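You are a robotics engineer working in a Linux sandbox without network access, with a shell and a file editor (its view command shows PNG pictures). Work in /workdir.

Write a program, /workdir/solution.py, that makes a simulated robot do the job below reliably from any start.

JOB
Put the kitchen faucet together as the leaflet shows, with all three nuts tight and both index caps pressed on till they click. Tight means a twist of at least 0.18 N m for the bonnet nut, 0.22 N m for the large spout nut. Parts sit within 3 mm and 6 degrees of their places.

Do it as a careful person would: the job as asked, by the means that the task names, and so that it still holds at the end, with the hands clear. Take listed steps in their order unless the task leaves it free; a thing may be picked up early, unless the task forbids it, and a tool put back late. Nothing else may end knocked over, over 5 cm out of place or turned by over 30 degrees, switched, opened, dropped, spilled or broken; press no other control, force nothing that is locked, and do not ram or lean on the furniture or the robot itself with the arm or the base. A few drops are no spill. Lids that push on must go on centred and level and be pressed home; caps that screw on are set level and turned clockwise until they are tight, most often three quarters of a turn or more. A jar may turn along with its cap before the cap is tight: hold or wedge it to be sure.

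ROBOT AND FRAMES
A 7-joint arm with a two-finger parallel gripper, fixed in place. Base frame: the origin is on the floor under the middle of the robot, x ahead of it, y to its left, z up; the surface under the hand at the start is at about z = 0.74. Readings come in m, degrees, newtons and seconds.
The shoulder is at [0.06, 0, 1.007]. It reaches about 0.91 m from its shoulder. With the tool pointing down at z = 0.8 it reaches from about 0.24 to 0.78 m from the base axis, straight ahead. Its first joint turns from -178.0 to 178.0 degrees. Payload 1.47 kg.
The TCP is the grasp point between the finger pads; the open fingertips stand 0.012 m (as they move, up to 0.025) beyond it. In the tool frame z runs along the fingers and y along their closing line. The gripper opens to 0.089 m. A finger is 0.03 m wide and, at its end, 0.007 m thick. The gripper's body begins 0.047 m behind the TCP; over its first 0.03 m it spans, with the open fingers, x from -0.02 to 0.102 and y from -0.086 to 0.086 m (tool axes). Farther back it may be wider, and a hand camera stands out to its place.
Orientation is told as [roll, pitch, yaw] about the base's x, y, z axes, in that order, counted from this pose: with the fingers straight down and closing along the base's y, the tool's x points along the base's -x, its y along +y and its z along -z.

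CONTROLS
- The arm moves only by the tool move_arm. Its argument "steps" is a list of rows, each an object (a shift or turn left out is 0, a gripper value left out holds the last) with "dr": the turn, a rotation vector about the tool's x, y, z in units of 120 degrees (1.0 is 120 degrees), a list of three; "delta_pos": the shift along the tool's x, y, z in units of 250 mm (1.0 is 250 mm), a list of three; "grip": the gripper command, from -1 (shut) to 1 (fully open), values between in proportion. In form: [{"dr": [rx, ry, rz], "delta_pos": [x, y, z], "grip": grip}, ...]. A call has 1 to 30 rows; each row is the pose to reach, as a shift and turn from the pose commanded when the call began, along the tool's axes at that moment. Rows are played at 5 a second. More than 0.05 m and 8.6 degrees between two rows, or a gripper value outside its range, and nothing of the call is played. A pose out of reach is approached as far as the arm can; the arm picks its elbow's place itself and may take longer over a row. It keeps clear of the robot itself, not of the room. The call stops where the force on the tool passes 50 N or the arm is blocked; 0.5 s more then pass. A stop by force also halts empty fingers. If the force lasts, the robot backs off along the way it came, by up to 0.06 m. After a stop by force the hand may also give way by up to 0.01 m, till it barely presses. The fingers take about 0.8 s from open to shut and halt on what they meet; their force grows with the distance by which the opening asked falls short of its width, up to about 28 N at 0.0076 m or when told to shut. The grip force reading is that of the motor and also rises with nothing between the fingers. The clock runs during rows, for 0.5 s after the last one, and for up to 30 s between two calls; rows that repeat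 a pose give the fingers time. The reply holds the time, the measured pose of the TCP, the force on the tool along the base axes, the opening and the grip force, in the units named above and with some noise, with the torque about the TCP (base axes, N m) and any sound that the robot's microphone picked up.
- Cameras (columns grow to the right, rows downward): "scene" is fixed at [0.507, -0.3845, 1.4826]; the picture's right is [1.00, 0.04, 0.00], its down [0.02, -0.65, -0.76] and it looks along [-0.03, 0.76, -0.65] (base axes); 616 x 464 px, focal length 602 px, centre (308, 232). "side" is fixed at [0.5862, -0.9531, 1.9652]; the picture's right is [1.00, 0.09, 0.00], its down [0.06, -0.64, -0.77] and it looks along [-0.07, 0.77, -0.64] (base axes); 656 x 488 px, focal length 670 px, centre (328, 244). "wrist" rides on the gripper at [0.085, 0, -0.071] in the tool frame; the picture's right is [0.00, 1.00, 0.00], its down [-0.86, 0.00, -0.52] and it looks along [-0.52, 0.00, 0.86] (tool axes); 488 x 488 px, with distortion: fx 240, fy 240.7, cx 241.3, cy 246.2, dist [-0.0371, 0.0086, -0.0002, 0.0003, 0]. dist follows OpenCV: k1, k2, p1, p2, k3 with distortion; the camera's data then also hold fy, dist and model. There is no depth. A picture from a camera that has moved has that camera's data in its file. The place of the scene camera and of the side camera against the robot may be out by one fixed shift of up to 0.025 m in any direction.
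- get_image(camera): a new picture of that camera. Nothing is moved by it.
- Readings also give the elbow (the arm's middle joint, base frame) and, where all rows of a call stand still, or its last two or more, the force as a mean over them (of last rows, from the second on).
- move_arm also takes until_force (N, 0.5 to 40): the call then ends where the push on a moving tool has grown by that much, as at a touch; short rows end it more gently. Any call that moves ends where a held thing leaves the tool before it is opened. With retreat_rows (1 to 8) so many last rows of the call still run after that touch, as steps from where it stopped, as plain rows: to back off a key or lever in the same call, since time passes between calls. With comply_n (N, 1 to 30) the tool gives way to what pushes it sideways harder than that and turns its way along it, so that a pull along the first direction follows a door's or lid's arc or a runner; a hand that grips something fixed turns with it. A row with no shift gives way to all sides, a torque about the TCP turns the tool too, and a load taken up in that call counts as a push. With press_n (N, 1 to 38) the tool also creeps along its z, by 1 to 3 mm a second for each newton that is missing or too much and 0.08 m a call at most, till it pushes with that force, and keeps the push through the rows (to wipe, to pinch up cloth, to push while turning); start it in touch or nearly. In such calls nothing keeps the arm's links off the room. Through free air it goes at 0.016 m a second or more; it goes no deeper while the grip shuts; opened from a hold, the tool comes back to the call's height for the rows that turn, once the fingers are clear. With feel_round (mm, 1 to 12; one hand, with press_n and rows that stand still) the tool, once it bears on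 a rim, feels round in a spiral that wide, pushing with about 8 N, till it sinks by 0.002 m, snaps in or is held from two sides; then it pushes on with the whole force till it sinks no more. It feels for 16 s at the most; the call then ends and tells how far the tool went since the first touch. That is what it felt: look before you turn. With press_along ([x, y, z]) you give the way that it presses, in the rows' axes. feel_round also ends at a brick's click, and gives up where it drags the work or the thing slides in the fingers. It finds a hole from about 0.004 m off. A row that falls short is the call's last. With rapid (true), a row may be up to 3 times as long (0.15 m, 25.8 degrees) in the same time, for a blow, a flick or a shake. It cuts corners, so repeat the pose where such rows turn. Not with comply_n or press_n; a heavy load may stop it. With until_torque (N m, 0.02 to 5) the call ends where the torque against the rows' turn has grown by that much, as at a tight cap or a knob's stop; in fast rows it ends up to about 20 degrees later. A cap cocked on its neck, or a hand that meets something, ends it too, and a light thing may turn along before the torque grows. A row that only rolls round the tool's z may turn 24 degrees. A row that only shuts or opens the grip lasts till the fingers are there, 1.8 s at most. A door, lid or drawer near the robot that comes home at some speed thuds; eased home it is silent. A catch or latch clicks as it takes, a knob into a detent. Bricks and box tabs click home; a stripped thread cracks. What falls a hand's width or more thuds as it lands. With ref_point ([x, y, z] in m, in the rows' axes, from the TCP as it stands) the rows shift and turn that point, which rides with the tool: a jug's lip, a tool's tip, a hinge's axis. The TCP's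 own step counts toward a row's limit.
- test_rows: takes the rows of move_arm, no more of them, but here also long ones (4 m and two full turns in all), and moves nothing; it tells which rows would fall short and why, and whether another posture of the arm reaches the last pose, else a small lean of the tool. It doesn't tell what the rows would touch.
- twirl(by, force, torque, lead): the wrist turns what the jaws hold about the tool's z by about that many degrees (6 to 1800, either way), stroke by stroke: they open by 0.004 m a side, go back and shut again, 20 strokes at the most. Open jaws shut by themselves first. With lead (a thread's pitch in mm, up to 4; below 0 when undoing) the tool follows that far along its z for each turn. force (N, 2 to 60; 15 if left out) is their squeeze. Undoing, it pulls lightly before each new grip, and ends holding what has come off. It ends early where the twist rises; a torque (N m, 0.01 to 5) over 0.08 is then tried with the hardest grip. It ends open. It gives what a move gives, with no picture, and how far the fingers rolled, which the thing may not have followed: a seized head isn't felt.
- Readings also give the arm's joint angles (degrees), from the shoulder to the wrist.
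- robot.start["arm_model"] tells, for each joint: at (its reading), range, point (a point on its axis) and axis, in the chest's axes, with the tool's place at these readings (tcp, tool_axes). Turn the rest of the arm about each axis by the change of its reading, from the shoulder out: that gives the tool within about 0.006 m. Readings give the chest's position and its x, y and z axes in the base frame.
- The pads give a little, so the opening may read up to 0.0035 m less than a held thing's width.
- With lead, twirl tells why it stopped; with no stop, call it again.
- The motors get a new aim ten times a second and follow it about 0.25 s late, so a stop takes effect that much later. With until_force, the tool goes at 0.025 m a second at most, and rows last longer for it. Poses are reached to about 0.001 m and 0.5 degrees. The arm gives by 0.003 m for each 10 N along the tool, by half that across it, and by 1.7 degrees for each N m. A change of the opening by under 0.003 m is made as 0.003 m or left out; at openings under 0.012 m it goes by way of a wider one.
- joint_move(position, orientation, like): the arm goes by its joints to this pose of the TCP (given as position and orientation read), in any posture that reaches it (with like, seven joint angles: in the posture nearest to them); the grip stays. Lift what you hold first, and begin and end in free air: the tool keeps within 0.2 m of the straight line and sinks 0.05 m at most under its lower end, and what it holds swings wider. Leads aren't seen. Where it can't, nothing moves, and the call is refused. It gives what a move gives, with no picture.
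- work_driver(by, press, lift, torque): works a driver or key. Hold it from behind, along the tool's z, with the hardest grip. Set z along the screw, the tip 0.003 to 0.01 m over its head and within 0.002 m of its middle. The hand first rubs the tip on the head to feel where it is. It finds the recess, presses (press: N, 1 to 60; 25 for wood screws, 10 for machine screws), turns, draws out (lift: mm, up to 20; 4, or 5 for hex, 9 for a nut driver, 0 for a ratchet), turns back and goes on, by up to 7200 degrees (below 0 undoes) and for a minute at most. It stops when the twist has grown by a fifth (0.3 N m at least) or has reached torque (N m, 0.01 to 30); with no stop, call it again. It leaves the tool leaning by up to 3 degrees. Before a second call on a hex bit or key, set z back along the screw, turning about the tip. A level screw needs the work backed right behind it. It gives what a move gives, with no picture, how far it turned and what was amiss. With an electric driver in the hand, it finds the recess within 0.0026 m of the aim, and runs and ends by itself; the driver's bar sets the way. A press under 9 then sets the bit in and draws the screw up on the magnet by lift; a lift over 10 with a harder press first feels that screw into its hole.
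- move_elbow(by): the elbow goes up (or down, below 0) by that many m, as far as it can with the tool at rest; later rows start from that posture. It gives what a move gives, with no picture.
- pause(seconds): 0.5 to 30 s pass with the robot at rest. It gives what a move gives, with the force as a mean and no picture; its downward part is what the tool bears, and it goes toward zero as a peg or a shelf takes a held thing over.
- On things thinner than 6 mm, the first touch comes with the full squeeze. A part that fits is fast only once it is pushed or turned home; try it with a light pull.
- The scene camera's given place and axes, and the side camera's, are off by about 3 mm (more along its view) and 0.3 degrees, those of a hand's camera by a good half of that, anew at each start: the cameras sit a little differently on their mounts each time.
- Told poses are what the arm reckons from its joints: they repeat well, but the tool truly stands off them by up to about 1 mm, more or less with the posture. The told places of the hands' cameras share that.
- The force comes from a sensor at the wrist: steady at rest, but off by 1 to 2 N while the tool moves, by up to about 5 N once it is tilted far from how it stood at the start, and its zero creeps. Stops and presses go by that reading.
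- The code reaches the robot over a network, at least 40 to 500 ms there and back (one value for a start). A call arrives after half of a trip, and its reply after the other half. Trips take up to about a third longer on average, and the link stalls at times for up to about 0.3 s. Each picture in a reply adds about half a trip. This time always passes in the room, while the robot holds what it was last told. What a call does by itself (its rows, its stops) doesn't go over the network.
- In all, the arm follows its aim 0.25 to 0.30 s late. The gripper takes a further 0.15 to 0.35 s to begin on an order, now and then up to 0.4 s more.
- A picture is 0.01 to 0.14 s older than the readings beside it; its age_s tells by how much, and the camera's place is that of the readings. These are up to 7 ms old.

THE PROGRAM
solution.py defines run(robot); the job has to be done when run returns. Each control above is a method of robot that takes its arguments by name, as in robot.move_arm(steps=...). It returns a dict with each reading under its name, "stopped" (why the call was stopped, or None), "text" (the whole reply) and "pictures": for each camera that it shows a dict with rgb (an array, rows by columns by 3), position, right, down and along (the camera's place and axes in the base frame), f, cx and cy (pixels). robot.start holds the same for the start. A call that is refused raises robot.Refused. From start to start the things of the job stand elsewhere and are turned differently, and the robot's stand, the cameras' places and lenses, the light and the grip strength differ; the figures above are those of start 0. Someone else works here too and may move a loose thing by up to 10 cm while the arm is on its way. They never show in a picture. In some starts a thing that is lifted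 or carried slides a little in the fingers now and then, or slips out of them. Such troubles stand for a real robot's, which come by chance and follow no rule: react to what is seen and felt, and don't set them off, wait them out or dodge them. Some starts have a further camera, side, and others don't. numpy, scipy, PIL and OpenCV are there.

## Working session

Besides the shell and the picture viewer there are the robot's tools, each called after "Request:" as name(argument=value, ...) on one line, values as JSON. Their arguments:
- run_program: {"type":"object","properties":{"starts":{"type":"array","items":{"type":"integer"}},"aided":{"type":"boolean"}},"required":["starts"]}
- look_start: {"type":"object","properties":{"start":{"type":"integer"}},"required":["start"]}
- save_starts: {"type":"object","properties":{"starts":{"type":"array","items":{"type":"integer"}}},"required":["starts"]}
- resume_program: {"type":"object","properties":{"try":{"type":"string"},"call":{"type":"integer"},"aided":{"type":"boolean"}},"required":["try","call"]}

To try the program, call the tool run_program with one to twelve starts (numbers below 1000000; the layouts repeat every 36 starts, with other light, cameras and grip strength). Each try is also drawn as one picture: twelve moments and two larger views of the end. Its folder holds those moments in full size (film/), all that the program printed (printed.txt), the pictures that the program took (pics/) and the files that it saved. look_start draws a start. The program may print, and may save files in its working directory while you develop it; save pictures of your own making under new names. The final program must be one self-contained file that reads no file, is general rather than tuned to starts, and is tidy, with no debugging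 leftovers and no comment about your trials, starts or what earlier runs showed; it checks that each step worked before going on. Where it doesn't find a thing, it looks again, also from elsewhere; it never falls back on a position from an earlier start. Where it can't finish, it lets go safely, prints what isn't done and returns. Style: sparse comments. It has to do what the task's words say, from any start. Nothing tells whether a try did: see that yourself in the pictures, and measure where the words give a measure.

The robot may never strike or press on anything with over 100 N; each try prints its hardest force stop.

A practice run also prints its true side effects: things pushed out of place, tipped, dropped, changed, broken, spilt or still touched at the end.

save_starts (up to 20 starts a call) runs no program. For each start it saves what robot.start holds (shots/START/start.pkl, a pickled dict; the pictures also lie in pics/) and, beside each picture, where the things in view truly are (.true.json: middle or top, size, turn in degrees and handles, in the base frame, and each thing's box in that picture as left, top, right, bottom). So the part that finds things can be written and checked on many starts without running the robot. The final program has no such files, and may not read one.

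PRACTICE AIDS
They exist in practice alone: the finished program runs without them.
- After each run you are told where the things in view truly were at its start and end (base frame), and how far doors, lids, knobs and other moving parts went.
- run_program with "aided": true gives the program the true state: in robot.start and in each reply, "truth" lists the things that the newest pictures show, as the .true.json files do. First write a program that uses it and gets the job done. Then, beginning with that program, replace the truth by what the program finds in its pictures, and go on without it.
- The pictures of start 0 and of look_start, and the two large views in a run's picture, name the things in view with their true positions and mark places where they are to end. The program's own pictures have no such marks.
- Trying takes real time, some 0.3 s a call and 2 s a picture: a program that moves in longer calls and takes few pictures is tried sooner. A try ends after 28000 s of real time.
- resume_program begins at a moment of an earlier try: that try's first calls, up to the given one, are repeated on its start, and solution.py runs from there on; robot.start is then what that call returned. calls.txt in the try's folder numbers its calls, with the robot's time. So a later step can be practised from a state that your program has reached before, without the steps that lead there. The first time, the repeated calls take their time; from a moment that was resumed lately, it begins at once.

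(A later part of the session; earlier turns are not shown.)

```bash
cd /workdir; cat src/h_job.py
```

```text
# ---------------------------------------------------------------- the job

SIGHT = unit(np.array([-0.3, 0, 0.95]))
NUT_TRAVEL, TIGHT, SURELY_TIGHT = 0.005, 0.28, 0.4


class Job:
    def __init__(self, robot):
        self.robot, self.arm = robot, Arm(robot)
        self.rng = np.random.default_rng(0)
        self.mount, self.bench = Frame(np.zeros(3)), None
        self.held, self.in_hand, self.least_width = None, None, 0.0
        self.todo = list(STEPS)

    @property
    def plan(self):
        return Planner(self.bench)

    # ------------------------------------------------------------ moving

    def space(self, floor, width=None):
        """Room for the hand and its load; until the table is known, only the air above everything."""
        width = self.arm.width if width is None else width
        if self.bench is None or not self.bench.parts:
            return Space([], width, floor=SHOULDER[2] + 0.008)
        return self.plan.space(width, [self.held], load_of(self.held.shape, self.in_hand) if self.held else None, floor)

    def withdraw(self, height=CRUISE):
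        """Draws the hand up till it and its load are that high over the table."""
        space, pose = self.space(-1), self.arm.pose
        rise = self.bench.level + height - space.lowest(pose)
        if rise > 0.005:
            ends = [moved(pose, UP * rise), way_out(space, pose, rise)[1]]
            self.arm.glide(tool_at(ends[int(space.least(pose, ends[0]) < space.clearance(pose)[0] - 0.002)]), 0.03)

    def travel(self, goal):
        if self.bench:
            self.withdraw()
        self.arm.raise_elbow()
        self.check_hold()
        path = self.space(CRUISE - 0.012).route(self.arm.pose, goal, self.rng)
        try:
            self.arm.follow(path, 0.5 if self.held else 1)
        finally:
            self.check_hold()

    def stand_tall(self):
        """Rises over everything and takes a posture with the elbow up and the camera outward."""
        self.arm.glide(self.arm.tool.shifted(UP * max(1.13 - self.arm.tool.p[2], 0)), 0.04)
        radial = heading(self.arm.tool.p - SHOULDER)
        self.arm.unwind(pose_of(SHOULDER + spin(UP, radial) @ [0.4, 0, 0.13], radial, 0))

    def open_to(self, width):
        """Sets the fingers if there is room for that here."""
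        if abs(self.arm.width - width) > 0.003 and self.space(-1, width).clearance(self.arm.pose, 0)[0] > 0.005:
            self.arm.grip(width)

    # ------------------------------------------------------------ looking

    def view(self):
        view = View(self.arm.picture(), self.arm.tool, self.arm.width)
        view.correct(self.mount)
        return view

    def look(self, target, distance, swing=0, tilt=10):
        """Takes a picture of the target from the free pose nearest to the one asked."""
        radial, poses, costs = heading(target - SHOULDER), [], []
        for s, t, farther in itertools.product(range(-120, 121, 15), range(0, 51, 10), (1, 1.15, 1.3, 1.6, 2)):
            poses.append(pose_of(target - hand_axes(radial + s, t) @ (SIGHT * distance * farther + EYE), radial + s, t))
            costs.append(abs(s - swing) / 60 + abs(t - tilt) / 30 + 3 * farther)
        poses = np.array(poses)
        costs = np.where(self.space(CRUISE - 0.012).clearance(poses, 3) > 0.02, costs, np.inf)
        if not np.isfinite(costs.min()):
            return []
        self.travel(poses[costs.argmin()])
        return [self.view()]

    def deck_guesses(self, level):
        """Where the base may be: first by the fixed cameras, then by looking round with the hand."""
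        pictures = self.robot.start['pictures']
        views = [View(pictures[name]) for name in ('scene', 'side') if name in pictures]
        guesses = sorted((guess for view in views for guess in brass_triples(view, level)[:2]), key=lambda guess: -guess[0])
        yield from (frame for _, frame in guesses)
        for radial in (30, -10, 70, -50, 110):
            for view in self.look(np.r_[(spin(UP, radial) @ [0.6, 0, 0])[:2], level], 0.4):
                yield from (frame for _, frame in brass_triples(view, level)[:2])

    def find_deck(self):
        for guess in self.deck_guesses(0.74 + DECK.height):
            if guess.R[:, 1] @ (guess.p - SHOULDER) < 0:
                guess = guess @ Frame([0, 0, 0], spin(UP, 180))
            views = self.look(guess.p, 0.36)
            turns = [guess @ Frame([0, 0, z], spin(UP, yaw)) for yaw in range(-5, 6) for z in (-0.012, 0, 0.012)]
            deck = refine(DECK, search(DECK, turns, views, 0.054, 0.002), views, freedoms(0.01, 0.01, 0.01, yaw=3))
            if agreement(DECK, deck, views)[0] > 0.65:
                return deck, views
        raise Failed('the faucet base was not found')

    def overview(self, deck, shift=0.0):
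        stations = [(-0.28, -0.12, 0, 10), (-0.3, 0.06, 0, 20), (-0.16, 0.02, -70, 20), (0, -0.13, 0, 10),
                    (0.28, -0.12, 0, 10), (0.3, 0.07, 0, 25), (0.16, 0.02, 70, 20)]
        return [view for x, y, swing, tilt in stations
                for view in self.look(deck.out([x + shift, y + shift, -DECK.height]), 0.4, swing, tilt)]

    def study_table(self):
        self.stand_tall()
        deck, views = self.find_deck()
        for shift in (0.0, 0.05, -0.05):
            views += self.overview(deck, shift)
            deck, self.mount = calibrate(deck, views, self.mount)
            bench = Bench(deck, views)
            if bench.find_fixtures(views):
                bench.parts = [bench.find_spout(views)]
                if bench.parts[0].score > 0.45:
                    break
        else:
            raise Failed('the leaflet, the blocks or the spout were not found')
        self.bench = bench
        close = [view for x, swing, tilt in ((0.05, 90, 0), (0.05, 0, 0), (-0.05, 0, 0), (-0.05, -90, 0), (0, -60, 40))
                 for view in self.look(deck.out([x, 0, 0]), 0.19, swing, tilt)]
        bench.fixtures[DECK], self.mount = calibrate(deck, views + close, self.mount)
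        self.list_parts(views + close)

    def wanted(self):
        """The kinds of all parts that should still lie loose."""
        placed = [(part.shape, part.port) for part in self.bench.parts]
        return [step[0] for step in STEPS if step[0] is not SPOUT and step not in placed]

    def list_parts(self, views):
        bench = self.bench
        bench.parts = [part for part in bench.parts if not part.loose]
        bench.parts += bench.find_parts(views, self.wanted())

    def survey(self, shift=0.0):
        """Looks over the whole table again."""
        self.withdraw(0.16)
        self.open_to(OPEN)
        views = self.overview(self.bench.deck, shift)
        known = self.bench.fixtures
        self.bench.find_fixtures(views)
        self.bench.fixtures = {**known, **self.bench.fixtures}
        self.list_parts(views)

    def spot_again(self, part, views):
        """Refits a part to new pictures; raises if it, or something near it, has been moved."""
        bench = self.bench
        views = [bench.unhidden(view) for view in views]
        point = part.frame.out(UP * part.shape.band_level)
        if not bench.shows(part, views):
            return
        best = bench.readings([part.shape], point, views, likely=part.way, spread=0.007)[0]
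        if best.score < 0.18:
            raise Failed(f'the {part.shape.name} is not where it was')
        part.frame, part.score = best.frame, best.score
        loose = [other for other in bench.parts if other.loose]
        for colour, spot in bench.spots(views, 0.45):
            known = any(np.linalg.norm((spot - other.frame.p)[:2]) < other.shape.radius + 0.022 for other in loose)
            if not known and np.linalg.norm(spot - point) < 0.08:
                shapes = dict.fromkeys(other.shape for other in loose if other.shape.hue == colour)
                if any(reading.score > 0.6 for reading in bench.readings(shapes, spot, views, [UPRIGHT])):
                    raise Failed('a part has been moved')

    def still_there(self, part):
        """Checks from close by that the part lies where the hand is going, and refines its place."""
        views = [self.bench.unhidden(self.view())]
        if not self.bench.shows(part, views):
            return
        frame = self.bench.settle(part.shape, part.frame, views)
        if np.linalg.norm(frame.p - part.frame.p) > 0.005 or self.bench.likeness(part.shape, frame, views) < 0.14:
            raise Failed(f'the {part.shape.name} is not under the fingers')
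        part.frame = frame

    # ------------------------------------------------------------ handling

    def pick(self, part, port):
        """Takes a loose part and returns the grasp."""
        arm = self.arm
        for attempt in range(4):
            grasp = self.plan.grasp(part, port)
            if grasp is None:
                raise Failed(f'the {part.shape.name} cannot be gripped where it lies')
            near = np.linalg.norm(grasp.above[:3] - arm.tool.p) < 0.012 and np.abs(grasp.above - arm.pose)[3:].max() < 12
            if attempt and near:
                break
            self.open_to(grasp.opening)
            self.travel(grasp.above)
            if attempt < 3:
                self.spot_again(part, [self.view()])
        if abs(arm.width - grasp.opening) > 0.002:
            arm.grip(grasp.opening)
        arm.glide(tool_at(grasp.above))
        top = part.frame.p[2] + part.shape.drop(part.frame.R * [[1], [-1], [-1]])
        clear = (top + 0.012 - self.space(-1).lowest(grasp.pose)) / (grasp.above - grasp.pose)[2]
        arm.glide(tool_at(grasp.pose + (grasp.above - grasp.pose) * min(clear, 0.9)), until_force=6)
        if not arm.stopped:
            self.still_there(part)
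            arm.glide(tool_at(grasp.pose), until_force=5)
        if arm.stopped and np.linalg.norm(arm.tool.p - grasp.pose[:3]) > 0.003:
            self.bench.blocked.append(grasp.pose)
            raise Failed(f'the fingers met something on the way to the {part.shape.name}')
        if not arm.stopped:
            arm.glide(tool_at(grasp.pose))
        self.still_there(part)
        self.take(part, grasp.closed)
        arm.glide(tool_at(grasp.above))
        self.check_hold()
        return grasp

    def take(self, part, width):
        arm, opening = self.arm, self.arm.width
        arm.grip(0)
        least, most = width - 0.0035, width + 0.003
        if part.shape is not SPOUT and part.shape.hexagon:
            least, most = 2 * part.shape.radii[0] - 0.0035, 2 * part.shape.radius + 0.002
        if not least < arm.width < most:
            arm.grip(opening)
            raise Failed(f'the {part.shape.name} was not gripped properly')
        self.held, self.in_hand, self.least_width = part, gripped(arm.tool, part.frame), least - 0.001

    def check_hold(self):
        arm, part = self.arm, self.held
        if part and (arm.width < self.least_width or 'left the tool' in (arm.stopped or '')):
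            arm.rest()
            arm.rest()
            if arm.width < 0.003:
                self.held, part.frame = None, None
                self.bench.fallen.add(part.shape)
                raise Failed(f'the {part.shape.name} slipped out of the fingers')
            if arm.width < self.least_width:
                self.least_width = 0.003
                raise Failed(f'the {part.shape.name} has shifted in the fingers')

    def load_has_slid(self):
        """Looks whether the load has slid or swung between the pads, and if so notes how it is held now."""
        shape, views, tool = self.held.shape, [self.view()], self.arm.tool
        frame, pads = tool @ self.in_hand, tool.out([0, 0, tip_reach(self.arm.width) - 0.012])
        slides = np.arange(0, 0.03 if shape is SPOUT else 0.016, 0.001)
        trials = [frame.turned(spin(tool.R[:, 1], swing), pads).shifted(-UP * slide) for swing in range(-15, 16, 3) for slide in slides]
        best = max(trials, key=lambda trial: agreement(shape, trial, views)[0])
        play = np.c_[tool.R.T[:2] * 0.0007, np.zeros((2, 3))]
        before, after = (agreement(shape, refine(shape, trial, views, play, (2, 1.5)), views)[0] for trial in (frame, best))
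        if after > before + 0.2:
            self.in_hand = tool.inverse() @ best
        return after > before + 0.2

    def release(self, slack):
        """Lets go without load."""
        arm = self.arm
        if arm.force[2] > 3:
            arm.press(1, 8, comply_n=1)
        self.held.frame, self.held = arm.tool @ self.in_hand, None
        arm.grip(arm.width + slack)

    def set_down(self, final_slant):
        """Rests the held part on a clear bit of the table."""
        arm, place = self.arm, self.plan.resting_place(self.held, self.in_hand, final_slant)
        if place is None:
            raise Failed(f'there is no room to set the {self.held.shape.name} down')
        self.travel(moved(place[0], UP * CRUISE))
        arm.glide(tool_at(moved(place[0], UP * 0.02)), until_force=6)
        arm.glide(tool_at(moved(place[0], UP * -0.004)), until_force=2.5)
        self.release(0.024)
        self.withdraw()

    def hover(self, find_seat, height):
        """Brings the load over its place; returns the tool's frame for when it is seated."""
        for _ in range(3):
            seat = find_seat()
            self.travel(moved(seat, UP * height))
            if not self.load_has_slid():
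                return tool_at(seat)
        raise Failed(f'the {self.held.shape.name} keeps sliding in the fingers')

    def insert(self, port):
        """Seats the held part on its port and lets go."""
        part, fit = self.held, FITS[self.held.shape]

        def find_seat():
            place = self.plan.port_pose(part, self.in_hand, port)
            if place is None:
                raise Failed(f'the {part.shape.name} cannot be brought to its port')
            return place[0]

        travel = fit.entry - fit.seat
        self.sink(self.hover(find_seat, travel + 0.015), travel, fit.push)
        self.release(0.016)
        part.port, part.frame = port, self.plan.seated(part.shape, port, self.arm.pose[3] + 90).frame
        self.withdraw(DECK.height + max(fit.entry, fit.seat + part.shape.height) + 0.014)

    def sink(self, seat, travel, push):
        """Lowers the tool to a frame, feeling for the hole if the load bears on a rim."""
        arm = self.arm

        def short():
            self.check_hold()
            if np.linalg.norm((arm.tool.p - seat.p)[:2]) > 0.008:
                raise Failed(f'the {self.held.shape.name} slid off its place')
            return arm.tool.p[2] - seat.p[2]

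        for spiral in (3, 5):
            arm.glide(seat.shifted(UP * (travel + 0.004)), until_force=6)
            arm.glide(seat.shifted(UP * -0.002), until_force=2.5)
            before, caught = np.inf, False
            while 0.002 < short() < before - 0.0015:
                before = short()
                arm.press(push, feel_round=spiral)
                caught = bool(arm.stopped)
                if short() > 0.002 and (caught or short() < travel - 0.002):
                    arm.press(push, 20, comply_n=1.5)
            # A load that has slid down in the fingers bottoms out early.
            if short() < (min(0.012, 0.6 * travel) if caught else 0.003):
                return
            arm.glide(arm.tool.shifted(UP * (travel + 0.012 - short())), 0.005, comply_n=1.5)
        raise Failed(f'the {self.held.shape.name} did not go into its place')

    def press_home(self, part):
        """Presses on the part's top with the fingertips and checks its height, and a cap's click."""
        arm, fit = self.arm, FITS[part.shape]
        pose = self.plan.over_port(part.port, fit.seat + part.shape.height, fit.probe, range(0, 360, 15),
                                   lambda tilt: (-0.0145 * (tilt > 0), 0))
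        self.withdraw(DECK.height + fit.entry + part.shape.height + 0.005 if fit is CAP_FIT else CRUISE)
        arm.grip(fit.probe)
        self.travel(moved(pose, UP * 0.03))
        arm.glide(tool_at(moved(pose, UP * 0.008)), until_force=6)
        arm.glide(tool_at(moved(pose, UP * -0.004)), until_force=3)
        for force in (16, 26, 38, 46):
            if force < 40:
                arm.press(force, 14, comply_n=2)
            else:
                arm.glide(arm.tool.shifted(UP * -0.0025), 0.0005)
            proud = arm.tool.p[2] - pose[2]
            caught = fit is not CAP_FIT or any('snap' in sound or 'click' in sound for sound in arm.sounds)
            if proud < -0.004 or proud < 0.001 and force >= fit.push and caught:
                break
        arm.glide(tool_at(moved(pose, UP * 0.035)))
        if proud < -0.004:
            part.port = None
        if not (-0.004 < proud < 0.002 and caught):
            raise Failed(f'the {part.shape.name} is not home')

    def twist(self, centre, rest):
        """The steady torque that the hand bears about an upright axis, counted from a reading at rest."""
        readings = []
        for _ in range(4):
            self.arm.rest()
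            readings.append((self.arm.torque + np.cross(self.arm.tool.p - centre, self.arm.force - rest[0]))[2] - rest[1])
        return np.mean(readings)

    def pull_tight(self, centre, rest):
        """Turns on by small steps while the twist builds up; returns whether the nut is tight."""
        arm, width, twists = self.arm, self.arm.width, []
        for _ in range(14):
            arm.play([arm.tool.turned(spin(UP, -2), centre)] * 2)
            twists.append(self.twist(centre, rest))
            steady = np.mean(twists[-2:])
            if len(twists) >= 4 and (steady > SURELY_TIGHT or steady < 0.08 or arm.width > width + 0.001):
                break
        arm.play([arm.tool.turned(spin(UP, 0.5), centre)])
        return np.convolve(twists, [0.5, 0.5]).max() > TIGHT

    def tighten(self, part):
        """Screws a nut down in strokes of one flat, until it bears the twist."""
        arm, fit, centre = self.arm, FITS[part.shape], self.bench.port(part.port)
        opening = fit.width + 0.02
        pose = self.plan.over_port(part.port, fit.seat - NUT_TRAVEL + fit.hold + 0.002, opening, part.frame.yaw + np.arange(30, 390, 60),
                                   lambda tilt: pad_spot((tilt, fit.hold - 0.002)), 90)
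        start = tool_at(pose).shifted(-tool_at(pose).axis * (tip_reach(fit.width) - tip_reach(opening)))
        arm.grip(opening)
        self.travel(moved(pose, UP * 0.06))
        arm.glide(start, until_force=6)
        if arm.stopped:
            raise Failed(f'the fingers met the {part.shape.name}')
        arm.glide(start)
        arm.rest()
        rest, begin = (arm.force, arm.torque[2]), 0.0
        for _ in range(36):
            arm.grip(0)
            if not fit.width - 0.004 < arm.width < 2 * part.shape.radius + 0.002:
                arm.grip(opening)
                part.port = None
                raise Failed(f'the {part.shape.name} is not on its port')
            on_flats = arm.width < fit.width + 0.0025
            if on_flats:
                arm.turn(centre, 60 - begin, until_torque=0.15)
            tight = on_flats and bool(arm.stopped) and self.pull_tight(centre, rest)
            reached = np.degrees(Rotation.from_matrix(start.R @ arm.tool.R.T).as_rotvec()[2])
            part.turned += reached - begin
            part.frame = part.frame.turned(spin(UP, begin - reached), centre)
            arm.grip(opening)
            if tight:
                break
            begin = (reached + 20 * (not on_flats) + 4) % 60 - 4
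            arm.turn(centre, begin - reached)
            arm.glide(start.turned(spin(UP, -begin), centre))
        else:
            raise Failed(f'the {part.shape.name} does not get tight')
        part.frame = part.frame.shifted(-UP * NUT_TRAVEL)
        self.withdraw(DECK.height + 0.066)
        if part.turned < 360:
            raise Failed(f'the {part.shape.name} jammed')

    # ------------------------------------------------------------ the spout

    def see_spout(self, spout):
        target = spout.frame.out([0, -0.03, 0.08])
        views = self.look(target, 0.26, -25, 25) + self.look(target, 0.26, 25, 35)
        fits = [refine(SPOUT, spout.frame @ Frame([0, 0, 0], spin(UP, yaw)), views, freedoms(0.0005, 0.0005, 0.002, 1, 1, 5), (6, 4, 3, 2))
                for yaw in (0, -5, 5, -10, 10, -20, 20)]
        spout.frame = max(fits, key=lambda frame: agreement(SPOUT, frame, views)[0])
        if agreement(SPOUT, spout.frame, views)[0] < 0.4:
            raise Failed('the spout is not where it was')

    def fit_spout(self):
        """Moves the spout from its stand to the middle port and turns it till it points to the front."""
        arm, bench = self.arm, self.bench
        spout = next(part for part in bench.parts if part.shape is SPOUT)
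        seated = Frame(bench.port('middle') + UP * SPOUT_SEAT, bench.deck.R)
        for _ in range(4):
            self.open_to(0.05)
            self.see_spout(spout)
            if np.linalg.norm(spout.frame.p - seated.p) < 0.003 and abs(wrap(spout.frame.yaw - seated.yaw)) < 2.5:
                return
            hold = self.plan.spout_hold(spout, seated)
            grip, seat = spout.frame @ hold, seated @ hold
            self.travel(pose_near(grip.shifted(-0.075 * grip.axis)))
            arm.grip(0.05)
            arm.glide(grip, until_force=6)
            if arm.stopped:
                raise Failed('the fingers met the spout')
            arm.glide(grip)
            self.take(spout, 0.02)
            if spout.port:
                arm.glide(seat, comply_n=2)
            else:
                arm.glide(arm.tool.shifted(spout.frame.axis * (SPOUT.foot + 0.012)), 0.005, comply_n=1)
                self.check_hold()
                self.load_has_slid()
                self.sink(self.hover(lambda: pose_near(seated @ self.in_hand.inverse()), SPOUT.foot + 0.02), SPOUT.foot, 12)
            arm.press(16, 12, comply_n=1.5)
            self.release(0.03)
            spout.port, spout.frame = 'middle', seated @ Frame([0, 0, 0], spin([1, 0, 0], 2.5))
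            arm.glide(arm.tool.shifted(-0.075 * arm.tool.axis))
        raise Failed('the spout does not sit straight')

    # ------------------------------------------------------------ the steps

    def clear_ways(self):
        """Moves out any part that the growing faucet would shut in."""
        for shift in (0.04, -0.04):
            if len([part for part in self.bench.parts if part.loose]) < len(self.wanted()):
                self.survey(shift)
        for part in [part for part in self.bench.parts if part.loose]:
            if self.plan.gets_shut_in(part):
                self.set_down(self.pick(part, None).final_slant)

    def assemble(self, shape, port):
        if shape is SPOUT:
            return self.fit_spout()
        part = next((part for part in self.bench.parts if (part.shape, part.port) == (shape, port)), None)
        if part is None:
            loose = [part for part in self.bench.parts if part.shape is shape and part.loose]
            if not loose:
                raise Failed(f'the {shape.name} was not found')
            part = min(loose, key=lambda part: np.linalg.norm(part.frame.p - self.bench.port(port)))
            for _ in range(5):
                final_slant = self.pick(part, port).final_slant
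                if final_slant is None:
                    break
                self.set_down(final_slant)
            else:
                raise Failed(f'the {shape.name} could not be turned upright')
            self.arm.sounds.clear()
            self.insert(port)
        if shape.hexagon:
            self.tighten(part)
        else:
            self.press_home(part)

    def recover(self, attempt):
        """Frees the hand and looks at everything anew."""
        self.arm.rest()
        if self.held:
            self.set_down(0)
        self.withdraw(0.16)
        if attempt or self.arm.joints[5] < 0:
            self.stand_tall()
        self.survey(0.04 * ((attempt + 1) % 3 - 1))

    def persist(self, action, tries):
        """Does the action, recovering between tries; returns whether it worked."""
        for attempt in range(tries):
            try:
                if attempt:
                    self.recover(attempt - 1)
                action()
                return True
            except (Failed, self.robot.Refused) as trouble:
                print(f'Trouble: {trouble}.')
        return False

    def run(self):
        self.study_table()
        self.persist(self.clear_ways, 4)
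        while self.todo:
            if not self.persist(lambda: self.assemble(*self.todo[0]), 8):
                raise Failed('too many tries')
            self.todo.pop(0)
        self.stand_tall()


def run(robot):
    job = Job(robot)
    try:
        job.run()
    except Failed as trouble:
        print(f'Stopped: {trouble}. Not done: ' + ', '.join(f'{shape.name} ({port})' for shape, port in job.todo))
```

```bash
cd /workdir; cat trace_dev.py dev.py ctx.sh show.py t8.py build.sh solution.py; ls runs | tail -40; ls shots | head -50
```

```text
# development wrapper: traces the job and stores its pictures
import sys,pickle,time,traceback; sys.path.insert(0,'/workdir')
import core
from core import *
np.set_printoptions(suppress=True,linewidth=200,precision=4)
NAMES={'hot cartridge':HOT_CARTRIDGE,'cold cartridge':COLD_CARTRIDGE,'spout bushing':BUSHING,'bonnet nut':BONNET_NUT,'large spout nut':LARGE_NUT,'faucet knob':KNOB,'hot index cap':HOT_CAP,'cold index cap':COLD_CAP}
class Spy:
    def __init__(s,r): s.r=r; s.start=r.start; s.Refused=r.Refused; s.n=0; s.t=0; s.truth=r.start.get('truth'); s.log=open('log.txt','w'); s.job=None; s.drop=None; s.w=.089
    def __getattr__(s,name):
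        f=getattr(s.r,name)
        def g(**k):
            if name=='move_arm' and s.drop is not None and s.job.held and 'press_n' not in k and 'grip' not in k['steps'][0]:
                rows=k['steps']
                if s.drop<len(rows):
                    rows=[dict(r) for r in rows+rows[-1:]*8]; i=s.drop; s.drop=None
                    rows[i]['grip']=min(2*(s.w+.008)/.089-1,1); rows[i+3]['grip']=-1; k['steps']=rows[:min(i+7,30)] if i+3<30 else rows[i-5:i+7]
                    print('DROP',s.job.held.shape.name,'#%d'%s.n,file=s.log,flush=True)
                    o=f(**k); s.n+=1; o=s.r.pause(seconds=.5); o['stopped']='the held thing left the tool'; f2=lambda **k:o
                else: s.drop-=len(rows); f2=f
            else: f2=f
            o=f2(**k); s.n+=1; s.w=o.get('width',s.w)
            if o.get('truth'): s.truth=o['truth']
            if 'time' in o: s.t=o['time']
            if 'position' in o:
                print(s.n,name,len(k.get('steps',[])),{a:b for a,b in k.items() if a not in('steps','press_along','like','position','orientation')},'t%.1f'%s.t,np.array(o['position']),np.array(o['orientation']),'F',np.array(o['force']),'T',np.array(o['ft_torque']),'w',o['width'],o['stopped'],[l for l in o['text'].splitlines() if l.startswith(('heard','felt','out of','fell'))],file=s.log,flush=True)
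            else: print(s.n,name,k,file=s.log,flush=True)
            return o
        return g
def make(robot,Base=Job):
    spy=Spy(robot); shots=[]; stack=[]
    class J(Base):
        def view(s):
            pic=s.arm.picture(); v=View(pic,s.arm.tool,s.arm.width); v.correct(s.mount)
            shots.append(dict(pic=pic,p=s.arm.tool.p,R=s.arm.tool.R,w=s.arm.width,tag='/'.join(stack),truth=spy.truth,n=spy.n,mount=(s.mount.p,s.mount.R),
                held=s.held and s.held.shape.name,in_hand=s.held and (s.in_hand.p,s.in_hand.R),deck=s.bench and (s.bench.deck.p,s.bench.deck.R)))
            return v
        def load_has_slid(s):
            stack.append('look_at_load'); old=s.in_hand; r=Base.load_has_slid(s); stack.pop()
            if r: print('SLID',s.held.shape.name,'#%d'%spy.n,((s.in_hand.p-old.p)*1e3).round(1),round(upright_tilt(s.in_hand)-upright_tilt(old),1))
            return r
    def wrapm(name):
        f=getattr(J,name)
        def g(s,*a,**k):
            d=[x.shape.name if isinstance(x,Part) else getattr(x,'name',x) for x in a if isinstance(x,(Part,str,Turned,Spout))]
            stack.append(name); print('  '*len(stack)+'>',name,*d,'#%d t%.0f'%(spy.n,spy.t),file=spy.log,flush=True)
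            try: return f(s,*a,**k)
            except Failed as e:
                if not hasattr(e,'said'): e.said=1; print('  '*len(stack)+'!',name,e,file=spy.log,flush=True); e.args=('%s [#%d %s]'%(e,spy.n,name),)
                raise
            finally: stack.pop()
        setattr(J,name,g)
    for n,f in vars(Base).items():
        if callable(f) and not isinstance(f,staticmethod) and n in TRACED: wrapm(n)
    job=J(spy); spy.job=job; return job,spy,shots
TRACED='still_there see_spout pull_tight study_table survey pick insert sink press_home tighten set_down fit_spout recover assemble spot_again release find_deck clear_ways right_spout final_check look_at_load'.split()
def go(robot,main=lambda job:job.run()):
    job,spy,shots=make(robot); t=time.process_time()
    try: main(job)
    except Failed as e: print('Stopped:',e,[(s.name,p) for s,p in job.todo][:2])
    except Exception: traceback.print_exc(file=sys.stdout)
    print('calls',spy.n,'time',round(spy.t),'cpu',round(time.process_time()-t),'pics',len(shots))
    pickle.dump(shots,open('shots.pkl','wb'))

def drops(job):
    """drop every part somewhere on its way, then photograph the result"""
    spy=job.robot; rng=np.random.default_rng(int(abs(spy.start['pictures']['scene']['position'][0])*1e6)); job.study_table(); B=job.bench
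    for shape,port in STEPS[:-1]:
        L=[p for p in B.parts if p.shape is shape and p.loose and p.frame]
        if not L: continue
        part=L[0]
        try:
            g=job.plan.grasp(part,port)
            if not g or g.gap<.005: B.parts.remove(part); continue
            n=np.linalg.norm((part.frame.p-B.port(port))[:2])/.02
            spy.drop=int(rng.uniform(1,8+n)); job.pick(part,port); f=FITS[shape]
            seat=job.plan.port_pose(part,job.in_hand,port)[0]; job.travel(moved(seat,UP*(f.entry-f.seat+.015)))
            spy.drop=0; job.arm.glide(job.arm.tool); job.check_hold()
        except Failed as e:
            if 'slipped' not in str(e): print('skip',e)
            else: print('dropped',shape.name,'at',(B.deck.into(job.arm.tool.p)*1e3).round())
        spy.drop=None; B.parts.remove(part); job.withdraw(.14)
    job.open_to(OPEN); spy.mark='drops'
    job.overview(B.deck)
    for x,sw,t in((-.08,0,10),(.08,0,10),(-.06,-80,20),(.06,80,20),(0,0,45)): job.look(B.deck.out([x,0,-.03]),.24,sw,t)
    T=[t for t in spy.truth if t['name'] in NAMES]
    for t in T:
        print(t['name'],(B.deck.into(t['centre'])*1e3+[0,0,78]).round(),t['tilt'])
        if t['centre'][2]>.7 and (t['tilt']>45 or rng.uniform()<.5) and 'cart' not in t['name']: job.look(np.array(t['centre']),.17,rng.uniform(-60,60),10)
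import sys; sys.path.insert(0,'/workdir')
from core import *
def true_deck(T):
    S=[t for t in T if 'goose' in t['name']][0]; R=spin(UP,S['yaw'])
    return Frame(np.r_[(R@[-0.279,0.04,0]+S['centre'])[:2],.74],R)
import pickle,glob,time
from tools import save,grid as tile,up
np.set_printoptions(suppress=True,linewidth=200,precision=4)
def load(d):
    D=pickle.load(open(d+'/data.pkl','rb')); V=[]
    for c in D['views']:
        v=View(c,Frame(c['p'],c['R']),c['w']); v.tag=c['tag']; v.rgb=c['rgb']; V.append(v)
    return Frame(*D['deck']).shifted([0,0,.078]),D['truth'],V
def draw(v,items,centre=None,half=50,s=3):
    im=up(v.rgb,s).copy()
    for sh,fr in items:
        for u in v.edges(sh,fr)[1]: cv2.circle(im,tuple(np.rint((u+.5)*s-.5).astype(int).tolist()),1,(0,255,0),-1)
    if centre is None: return im
    u=((v.pixels(centre))*s).astype(int).clip(0,488*s); h=half*s
    return np.pad(im,((h,h),(h,h),(0,0)))[u[1]:u[1]+2*h,u[0]:u[0]+2*h]
def loadc(d):
    _,T,V=load(d); p,R,mp,mR=pickle.load(open(d+'/cal.pkl','rb'))
    for v in V: v.correct(Frame(mp,mR))
    return Frame(p,R),T,V
NAMES={'hot cartridge':HOT_CARTRIDGE,'cold cartridge':COLD_CARTRIDGE,'spout bushing':BUSHING,'bonnet nut':BONNET_NUT,'large spout nut':LARGE_NUT,'faucet knob':KNOB,'hot index cap':HOT_CAP,'cold index cap':COLD_CAP}
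def true_parts(T):
    return [(NAMES[t['name']],Frame(t['centre'],spin(UP,t['yaw'])),t) for t in T if t['name'] in NAMES]
def shots(d,keep=lambda c:True):
    V=[]
    for c in pickle.load(open(d+'/shots.pkl','rb')):
        if not keep(c): continue
        v=View(c['pic'],Frame(c['p'],c['R']),c['w']); v.correct(Frame(*c['mount'])); v.rgb=c['pic']['rgb']; v.c=c; v.tag=c['tag']; v.n=c['n']; v.tool=Frame(c['p'],c['R']); V.append(v)
    return V
def label(im,t):
    im=im.copy(); cv2.putText(im,t,(3,14),0,.45,(0,0,0),3); cv2.putText(im,t,(3,14),0,.45,(255,255,0),1); return im
#!/bin/bash
# ctx.sh run_start call before [after]
L=$(ls -d /workdir/runs/$1)/log.txt; n=$(grep -n "^$2 " $L | head -1 | cut -d: -f1)
sed -n "$((n-$3)),$((n+${4:-1}))p" $L | sed -E "s/ +/ /g; s/move_arm //; s/stopped in row [0-9]+: //; s/the force on the tool changed by as much as was asked.*/TOUCH/; s/; the commanded pose.*//; s/ None \[\]//; s/'//g" | cut -c1-190
from dev import *
# show.py run_start:call ...
ims=[]
for a in sys.argv[1:]:
    d,n=a.split(':'); V=shots('runs/'+d)
    for k in n.split(','):
        v=min(V,key=lambda v:abs(v.n-int(k))); ims.append(label(v.rgb,'%s %d %s'%(d[-3:],v.n,v.tag.split('/')[-1])))
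        print(d,v.n,[(t['name'],t['centre'],t['yaw'],t['tilt']) for t in v.c['truth'] or [] if np.linalg.norm((v.tool.p-t['centre'])[:2])<.06])
save(tile(ims,3 if len(ims)!=4 else 2),'a')
# offline grasp planning on the true layouts
from dev import *
import tools
def world(i):
    T=tools.truth(i); deck=true_deck(T).shifted([0,0,.078])
    B=Bench.__new__(Bench); B.blocked=[]; L=[t for t in T if 'leaf' in t['name']]
    lx=deck.into(L[0]['centre'])[0] if L else 0
    B.fixtures={DECK:deck,LEAFLET:deck@Frame([lx,.083,-.078]),RACK:deck@Frame([-.28,-.035,-.053]),SPOUT_STAND:deck@Frame([.28,.015,-.04])}
    B.parts=[Part(SPOUT,deck@Frame([.28,.015,-.04],spin([1,0,0],1.8)))]
    for sh,fr,t in true_parts(T):
        if t['tilt']>45: fr=Frame(fr.p,spin(UP,t['yaw'])@spin([0,1,0],81))
        else: fr.p[2]=.74+sh.height/2
        B.parts.append(Part(sh,fr))
    return B
def desc(g): return 'w%.0f:'%((g.opening-g.closed)*1e3)*int(g.opening-g.closed>.025)+'%d/%d%s%s'%(g.pose[3]-heading(g.pose[:3]-SHOULDER),g.pose[4],'' if g.gap>.008 else '(%.0f)'%(g.gap*1e3),'' if g.final_slant is None else 'S%d'%g.final_slant)
if __name__=='__main__':
  for i in eval(sys.argv[1]):
    B=world(i); P=Planner(B); out=[]; t0=time.time()
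    for p in B.parts[1:]:
        if P.gets_shut_in(p):
            g=P.grasp(p,None); ih=gripped(tool_at(g.pose),p.frame); p.frame=tool_at(P.resting_place(p,ih,g.final_slant)[0])@ih; out.append('CLEAR %s %s;'%(p.shape.name,desc(g)))
    for sh,port in STEPS:
        try:
            if sh is SPOUT:
                h=P.spout_hold(B.parts[0],Frame(B.port('middle')+UP*.013,B.deck.R)); q=pose_near(h); out.append('sp %d/%d'%(wrap(q[3]-90),q[4])); continue
            L=[p for p in B.parts if p.shape is sh and p.loose]
            if not L: out.append('?'); continue
            p=min(L,key=lambda part: np.linalg.norm(part.frame.p-B.port(port)))
            g=P.grasp(p,port); out.append(desc(g) if g else 'FAIL[%s %s]'%(sh.name,B.deck.into(p.frame.p)[:2].round(3)))
            f=FITS[sh]; p.port=port; p.frame=P.seated(sh,port).frame
            if sh.hexagon: q=P.over_port(port,.005,f.width+.02,np.arange(30,390,60),lambda t:pad_spot((t,f.hold-.002)),75)
            else: q=P.over_port(port,f.seat+sh.height,f.probe,range(0,360,15),lambda t:(-.0145*(t>0),0))
            if q[4]: out[-1]+='^%d'%q[4]
        except Failed as e: out.append('FAIL '+str(e))
    print(i,' '.join(out),'%.0fs'%(time.time()-t0),flush=True)
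#!/bin/bash
cd /workdir; cat src/*.py > core.py
import sys; sys.path.insert(0,'/workdir')
import trace_dev
def run(robot): trace_dev.go(robot,trace_dev.drops)
018_start41
018_start44
018_start47
018_start54
018_start70
018_start71
019_start39
019_start41
019_start42
019_start43
019_start45
019_start46
019_start48
019_start49
019_start50
019_start51
019_start52
019_start70
020_start17
020_start19
020_start20
020_start21
020_start22
020_start23
020_start24
020_start25
020_start26
020_start27
020_start28
020_start77
021_start36
021_start38
021_start39
021_start42
021_start46
021_start48
021_start50
021_start57
021_start61
021_start65
0
1
10
11
12
13
14
15
16
17
18
19
2
20
21
22
23
24
25
26
27
28
29
3
30
31
32
33
34
35
4
5
6
7
8
9
```

```bash
cd /workdir; grep -n "force" runs/020_start21/log.txt | grep -v "changed by as much" | head; cat runs/020_start21/printed.txt | head -20; n=$(grep -m1 "passed\|50 N" runs/020_start21/log.txt | cut -d' ' -f1); echo $n; ./ctx.sh 020_start21 $n 14 8
```

```text
39:33 move_arm 3 {'until_force': 6} t58.4 [0.6017 0.4202 0.8512] [   0.1   -0.4 -140. ] F [0.2 0.  0.1] T [0.01 0.02 0.01] w 0.0314 None []
42:35 move_arm 4 {'until_force': 5} t61.3 [0.6016 0.4201 0.8062] [   0.1    0.1 -140.5] F [ 0.1 -0.1  0.2] T [0.02 0.01 0.01] w 0.0314 None []
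53:43 move_arm 2 {'until_force': 6} t71.8 [0.6151 0.1515 0.8868] [   0.1    0.  -164.6] F [ 0.1 -0.2 -0.5] T [0.04 0.01 0.  ] w 0.0081 None []
62:50 move_arm 3 {'until_force': 6} t88.4 [0.6145 0.1511 0.9016] [  -0.1    0.3 -165.3] F [0.1 0.  0.1] T [0.01 0.02 0.  ] w 0.0 None []
75:60 move_arm 3 {'until_force': 6} t105.8 [0.5022 0.2278 0.8528] [   0.2    0.1 -149.7] F [ 0.3 -0.2  0.1] T [0.04 0.03 0.01] w 0.0318 None []
78:62 move_arm 4 {'until_force': 5} t108.8 [0.5021 0.2267 0.8053] [   0.2    0.  -150.2] F [ 0.3 -0.1  0.1] T [0.03 0.04 0.01] w 0.0318 None []
89:70 move_arm 2 {'until_force': 6} t120.2 [ 0.6146 -0.0519  0.8872] [  0.1   0.  174.7] F [ 0.1 -0.3 -0.6] T [0.04 0.02 0.01] w 0.0081 None []
98:77 move_arm 3 {'until_force': 6} t136.4 [ 0.6154 -0.0515  0.9017] [  -0.1   -0.2 -179.8] F [ 0.2 -0.4  0. ] T [0.06 0.04 0.01] w 0.0 None []
111:87 move_arm 5 {'until_force': 6} t155.6 [0.5194 0.1194 0.8063] [   0.     0.1 -179.7] F [ 0.4 -0.7  0. ] T [0.1  0.05 0.  ] w 0.0577 None []
114:89 move_arm 2 {'until_force': 5} t157.4 [0.5195 0.1193 0.7892] [  0.    0.1 179.9] F [ 0.5 -0.6 -0.1] T [0.09 0.08 0.  ] w 0.0577 None []
SLID knob #579 [-0.1  0.   4. ] 3.0
calls 691 time 1159 cpu 22 pics 63
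416
406 3 {until_force: 5} t683.1 [ 0.4428 -0.0022 0.7664] [ 0. 0.3 152.6] F [0.6 0. 0.1] T [-0.01 0.1 0.02] w 0.0692
407 2 {} t684.2 [ 0.443 -0.0012 0.7677] [ -0.2 -0.1 153.1] F [ 0.5 -0.1 0.1] T [0. 0.09 0.02] w 0.0692
 > still_there large nut #407 t684
408 get_image {camera: wrist}
409 1 {} t686.4 [ 0.443 -0.0012 0.7676] [ -0.2 -0.1 153.1] F [0.5 0. 0.1] T [-0.01 0.06 0.01] w 0.0448
410 5 {} t688.1 [ 0.4431 -0.0022 0.8477] [ 0.2 -0.1 153.1] F [ 0.5 -0.1 -0.5] T [-0.01 0.09 0.01] w 0.0448
 > insert middle #410 t688
411 8 {} t690.4 [0.5818 0.0438 0.8756] [ 0. 0. -177.2] F [ 0.5 -0.2 -0.4] T [0.01 0.07 0.02] w 0.0448
412 2 {} t691.5 [0.6151 0.0501 0.8708] [ 0. -0.1 -174.8] F [ 0.8 0.1 -0.4] T [-0.02 0.11 0.03] w 0.0448
413 get_image {camera: wrist}
 > sink #413 t692
414 2 {until_force: 6} t693.2 [0.6147 0.0493 0.859 ] [ 0. -0.1 -174.8] F [ 0.4 0.1 -0.4] T [-0.03 0.09 0.02] w 0.0448
415 2 {until_force: 2.5} t694.9 [0.6152 0.0498 0.8422] [ -0.2 -0.1 -174.8] F [ 0.3 -0.8 -2.9] T [0.05 0.04 0.05] w 0.0448 TOUCH
 > release #415 t695
416 1 {} t695.9 [0.6158 0.0528 0.841 ] [ 0.1 0.2 -174.8] F [ 0.4 -0.8 0.1] T [0.06 0.08 0.02] w 0.0603 the force on the tool passed its limit at 189 N (the readings are from after the stop)
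417 3 {} t697.2 [0.6153 0.0541 0.8722] [ -0.1 0.1 -174.7] F [ 0.6 -0.2 0. ] T [0.01 0.11 0.02] w 0.0603
 > tighten large nut #417 t697
418 1 {} t698.3 [0.6154 0.0541 0.8722] [ -0.1 0.1 -174.7] F [ 0.6 -0.2 -0.1] T [0.01 0.11 0.02] w 0.0651
419 9 {} t700.8 [0.6156 0.0494 0.8943] [ -0.3 0.3 -114.6] F [0.5 0. 0. ] T [-0.01 0.09 0. ] w 0.0651
420 4 {until_force: 6} t704.0 [0.6148 0.0501 0.8371] [ 0.1 0. -114.6] F [0.4 0. 0.2] T [-0.02 0.09 0.02] w 0.0651
421 2 {} t705.0 [0.615 0.0491 0.8377] [ 0.1 0. -115.1] F [ 0.5 -0.2 0.1] T [0.02 0.1 0.02] w 0.0651
422 pause 0 {seconds: 0.5} t706.1 [0.615 0.0492 0.8377] [ 0.1 0. -115.1] F [ 0.5 -0.1 0.1] T [0. 0.1 0.02] w 0.0651
423 1 {} t708.2 [0.615 0.0492 0.8378] [ 0.1 0. -115.1] F [ 0.5 -0.1 0.3] T [0.02 0.11 0.02] w 0.0451
```

```bash
cd /workdir; for s in 39 61 65 36; do echo == $s; cat runs/021_start$s/printed.txt | head -30; done; cat tools.py
```

```text
== 39
dropped hot cartridge at [-123.  -19.   80.]
dropped cold cartridge at [-190.  -39.   66.]
dropped bushing at [-22.  20.  69.]
dropped bonnet nut at [-40. -46.  74.]
dropped bonnet nut at [-18. -91.  60.]
dropped large nut at [ -27. -146.   18.]
dropped knob at [-102.    0.   90.]
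Traceback (most recent call last):
  File "/workdir/trace_dev.py", line 58, in go
    try: main(job)
         ~~~~^^^^^
  File "/workdir/trace_dev.py", line 76, in drops
    seat=job.plan.port_pose(part,job.in_hand,port)[0]; job.travel(moved(seat,UP*(f.entry-f.seat+.015)))
         ~~~~~~~~~~~~~~~~~~~~~~~~~~~~~~~~~~~~~~~~~^^^
TypeError: 'NoneType' object is not subscriptable
calls 151 time 245 cpu 18 pics 38
== 61
dropped hot cartridge at [-140.  -22.   79.]
dropped cold cartridge at [-187.   16.   77.]
dropped bushing at [ 0. -0. 64.]
dropped bonnet nut at [-102.    1.   92.]
dropped bonnet nut at [195. -52.  33.]
dropped large nut at [  10. -114.   28.]
dropped knob at [-165. -159.   27.]
Traceback (most recent call last):
  File "/workdir/trace_dev.py", line 58, in go
    try: main(job)
         ~~~~^^^^^
  File "/workdir/trace_dev.py", line 76, in drops
    seat=job.plan.port_pose(part,job.in_hand,port)[0]; job.travel(moved(seat,UP*(f.entry-f.seat+.015)))
         ~~~~~~~~~~~~~~~~~~~~~~~~~~~~~~~~~~~~~~~~~^^^
TypeError: 'NoneType' object is not subscriptable
calls 152 time 231 cpu 16 pics 38
== 65
dropped hot cartridge at [-269.  111.   66.]
dropped cold cartridge at [-236. -107.   66.]
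dropped bushing at [ 0. -1. 63.]
dropped bonnet nut at [12.  2. 69.]
dropped bonnet nut at [  59. -184.   29.]
dropped large nut at [-116. -134.   28.]
dropped knob at [ 74. -78.  54.]
Traceback (most recent call last):
  File "/workdir/trace_dev.py", line 58, in go
    try: main(job)
         ~~~~^^^^^
  File "/workdir/trace_dev.py", line 76, in drops
    seat=job.plan.port_pose(part,job.in_hand,port)[0]; job.travel(moved(seat,UP*(f.entry-f.seat+.015)))
         ~~~~~~~~~~~~~~~~~~~~~~~~~~~~~~~~~~~~~~~~~^^^
TypeError: 'NoneType' object is not subscriptable
calls 152 time 276 cpu 20 pics 38
== 36
dropped hot cartridge at [-102.   -1.   80.]
skip the arm was stopped: the held thing left the tool
skip the fingers met something on the way to the bushing [#69 pick]
skip no free way for the hand [#71 pick]
skip no free way for the hand [#71 pick]
skip no free way for the hand [#72 pick]
skip no free way for the hand [#72 pick]
skip no free way for the hand [#72 pick]
skip no free way for the hand [#73 pick]
skip no free way for the hand [#73 pick]
hot cartridge [-97.  57.  46.] 118
faucet knob [-259. -156.   13.] 0
cold cartridge [62. 63. 16.] 81
faucet knob [ 118. -110.   13.] 0
spout bushing [  44. -124.   17.] 0
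bonnet nut [-243.   68.   13.] 0
hot index cap [-361.   29.    8.] 0
bonnet nut [  78. -187.   13.] 0
cold index cap [ 181. -154.    8.] 0
large spout nut [ -65. -127.   12.] 0
calls 108 time 220 cpu 34 pics 36
import pickle, json, numpy as np, cv2
from PIL import Image
def st(i): return pickle.load(open(f'/workdir/shots/{i}/start.pkl','rb'))
def save(a,n): Image.fromarray(a).save(f'/workdir/tmp/{n}.png')
def grid(ims,c):
    h=max(i.shape[0] for i in ims); w=max(i.shape[1] for i in ims)
    r=(len(ims)+c-1)//c
    o=np.zeros((r*h,c*w,3),np.uint8)
    for k,i in enumerate(ims): o[k//c*h:k//c*h+i.shape[0],k%c*w:k%c*w+i.shape[1]]=i
    return o
def up(a,s): return cv2.resize(a,None,fx=s,fy=s,interpolation=cv2.INTER_CUBIC)
def truth(i):
    T={}
    import glob
    for f in sorted(glob.glob(f'/workdir/shots/{i}/pics/*.true.json')):
        for t in json.load(open(f))['things']:
            T[(t['name'],tuple(t['centre']))]=t
    return list(T.values())
def pk(run,n):
    import glob
    d=glob.glob(f'/workdir/runs/{run:03d}_*')[0]
    o,p,R=pickle.load(open(f'{d}/{n}.pkl','rb'))
    c=list(o['pictures'].values())[0]; c['p']=p; c['R']=R; c['truth']=o.get('truth')
    return c
```

```bash
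cd /workdir; cat t29.py; python3 t29.py 2>&1 | tail -70; tail -22 runs/021_start39/log.txt | cut -c1-200
```

```text
import re,sys,numpy as np
for d in sys.argv[1:]:
    rows=open(d+'/log.txt').read().splitlines(); what=''; P=[]; out=[]
    for i,r in enumerate(rows):
        m=re.match(r'\s+> assemble (.*?) #',r)
        if m: what=m[1]
        if '> release' in r and 'nut' in what:
            f=lambda r:re.match(r'(\d+) (\w+) (\d+) (\{.*?\}) t\S+ \[(.*?)\] \[(.*?)\] F \[(.*?)\]',r)
            a,b=f(rows[i-1]),f(rows[i+1])
            if not(a and b): continue
            g=lambda m,k:np.array(m[k].split(),float)
            out.append('%s%s z%.1f F%.1f/%.1f dz%.1f dxy%.1f'%(what[0].upper(),'f' if 'press' in a[4] else 't',g(a,5)[2]*1e3-800,g(a,7)[2],np.hypot(*g(a,7)[:2]),(g(b,5)-g(a,5))[2]*1e3,np.hypot(*(g(b,5)-g(a,5))[:2])*1e3))
    print(d[-10:],' | '.join(out))
135 pause 0 {'seconds': 0.5} t218.2 [0.5415 0.4004 0.9096] [   0.2    0.3 -140.3] F [-0.4  0.  -0.2] T [ 0.01 -0.05 -0.01] w 0.0 None []
136 pause 0 {'seconds': 0.5} t219.4 [0.5415 0.4004 0.9096] [   0.2    0.3 -140.3] F [-0.4 -0.1 -0.1] T [ 0.01 -0.04  0.  ] w 0.0 None []
  > pick knob cold #136 t219
137 move_arm 1 {} t221.4 [0.5415 0.4004 0.9096] [   0.2    0.3 -140.3] F [-0.4  0.  -0.2] T [ 0.01 -0.05  0.  ] w 0.0697 None []
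138 move_arm 10 {} t224.4 [0.7203 0.0801 0.9855] [  -0.2   13.3 -153.3] F [-0.4 -0.1  0. ] T [ 0.01 -0.06 -0.02] w 0.0697 None []
139 move_arm 3 {} t225.8 [ 0.7878 -0.0093  0.9809] [   0.1   21.1 -143.2] F [-0.4 -0.6 -0.2] T [ 0.05 -0.05  0.01] w 0.0697 None []
140 move_arm 5 {} t227.6 [ 0.7764 -0.0115  0.8502] [   0.    10.2 -125.3] F [-0.4  0.   0.5] T [-0.01 -0.04  0.  ] w 0.0697 None []
141 get_image {'camera': 'wrist'}
    > spot_again knob #141 t228
142 move_arm 8 {} t230.7 [ 0.7102 -0.0527  0.8506] [   0.5   44.5 -144.5] F [-0.5  0.1  0.1] T [-0.01 -0.04 -0.04] w 0.0697 None []
143 get_image {'camera': 'wrist'}
    > spot_again knob #143 t231
144 move_arm 2 {} t232.7 [ 0.7104 -0.0516  0.851 ] [   0.    45.3 -145.3] F [-0.4  0.1  0.4] T [-0.03  0.01 -0.03] w 0.0697 None []
145 move_arm 5 {'until_force': 6} t236.5 [ 0.7526 -0.0226  0.7999] [  -0.1   45.2 -145.1] F [-0.4  0.   0.3] T [-0.03 -0.01 -0.03] w 0.0697 None []
    > still_there knob #145 t236
146 get_image {'camera': 'wrist'}
147 move_arm 4 {'until_force': 5} t239.4 [ 0.7756 -0.0063  0.7705] [  -0.1   45.2 -145. ] F [-0.3  0.   0.3] T [-0.02  0.01 -0.01] w 0.0697 None []
148 move_arm 2 {} t240.6 [ 0.7759 -0.0061  0.7708] [  -0.2   44.7 -145.1] F [-0.4  0.1  0.3] T [-0.02  0.   -0.05] w 0.0697 None []
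    > still_there knob #148 t241
149 get_image {'camera': 'wrist'}
150 move_arm 1 {} t242.9 [ 0.7758 -0.006   0.7715] [  -0.3   44.7 -145.1] F [-0.2  0.1  0.2] T [-0.01  0.01 -0.03] w 0.0459 None []
151 move_arm 7 {} t245.1 [ 0.7102 -0.0512  0.8508] [   0.2   44.9 -145. ] F [-0.1  0.1  0. ] T [-0.03  0.03 -0.02] w 0.0459 None []
```

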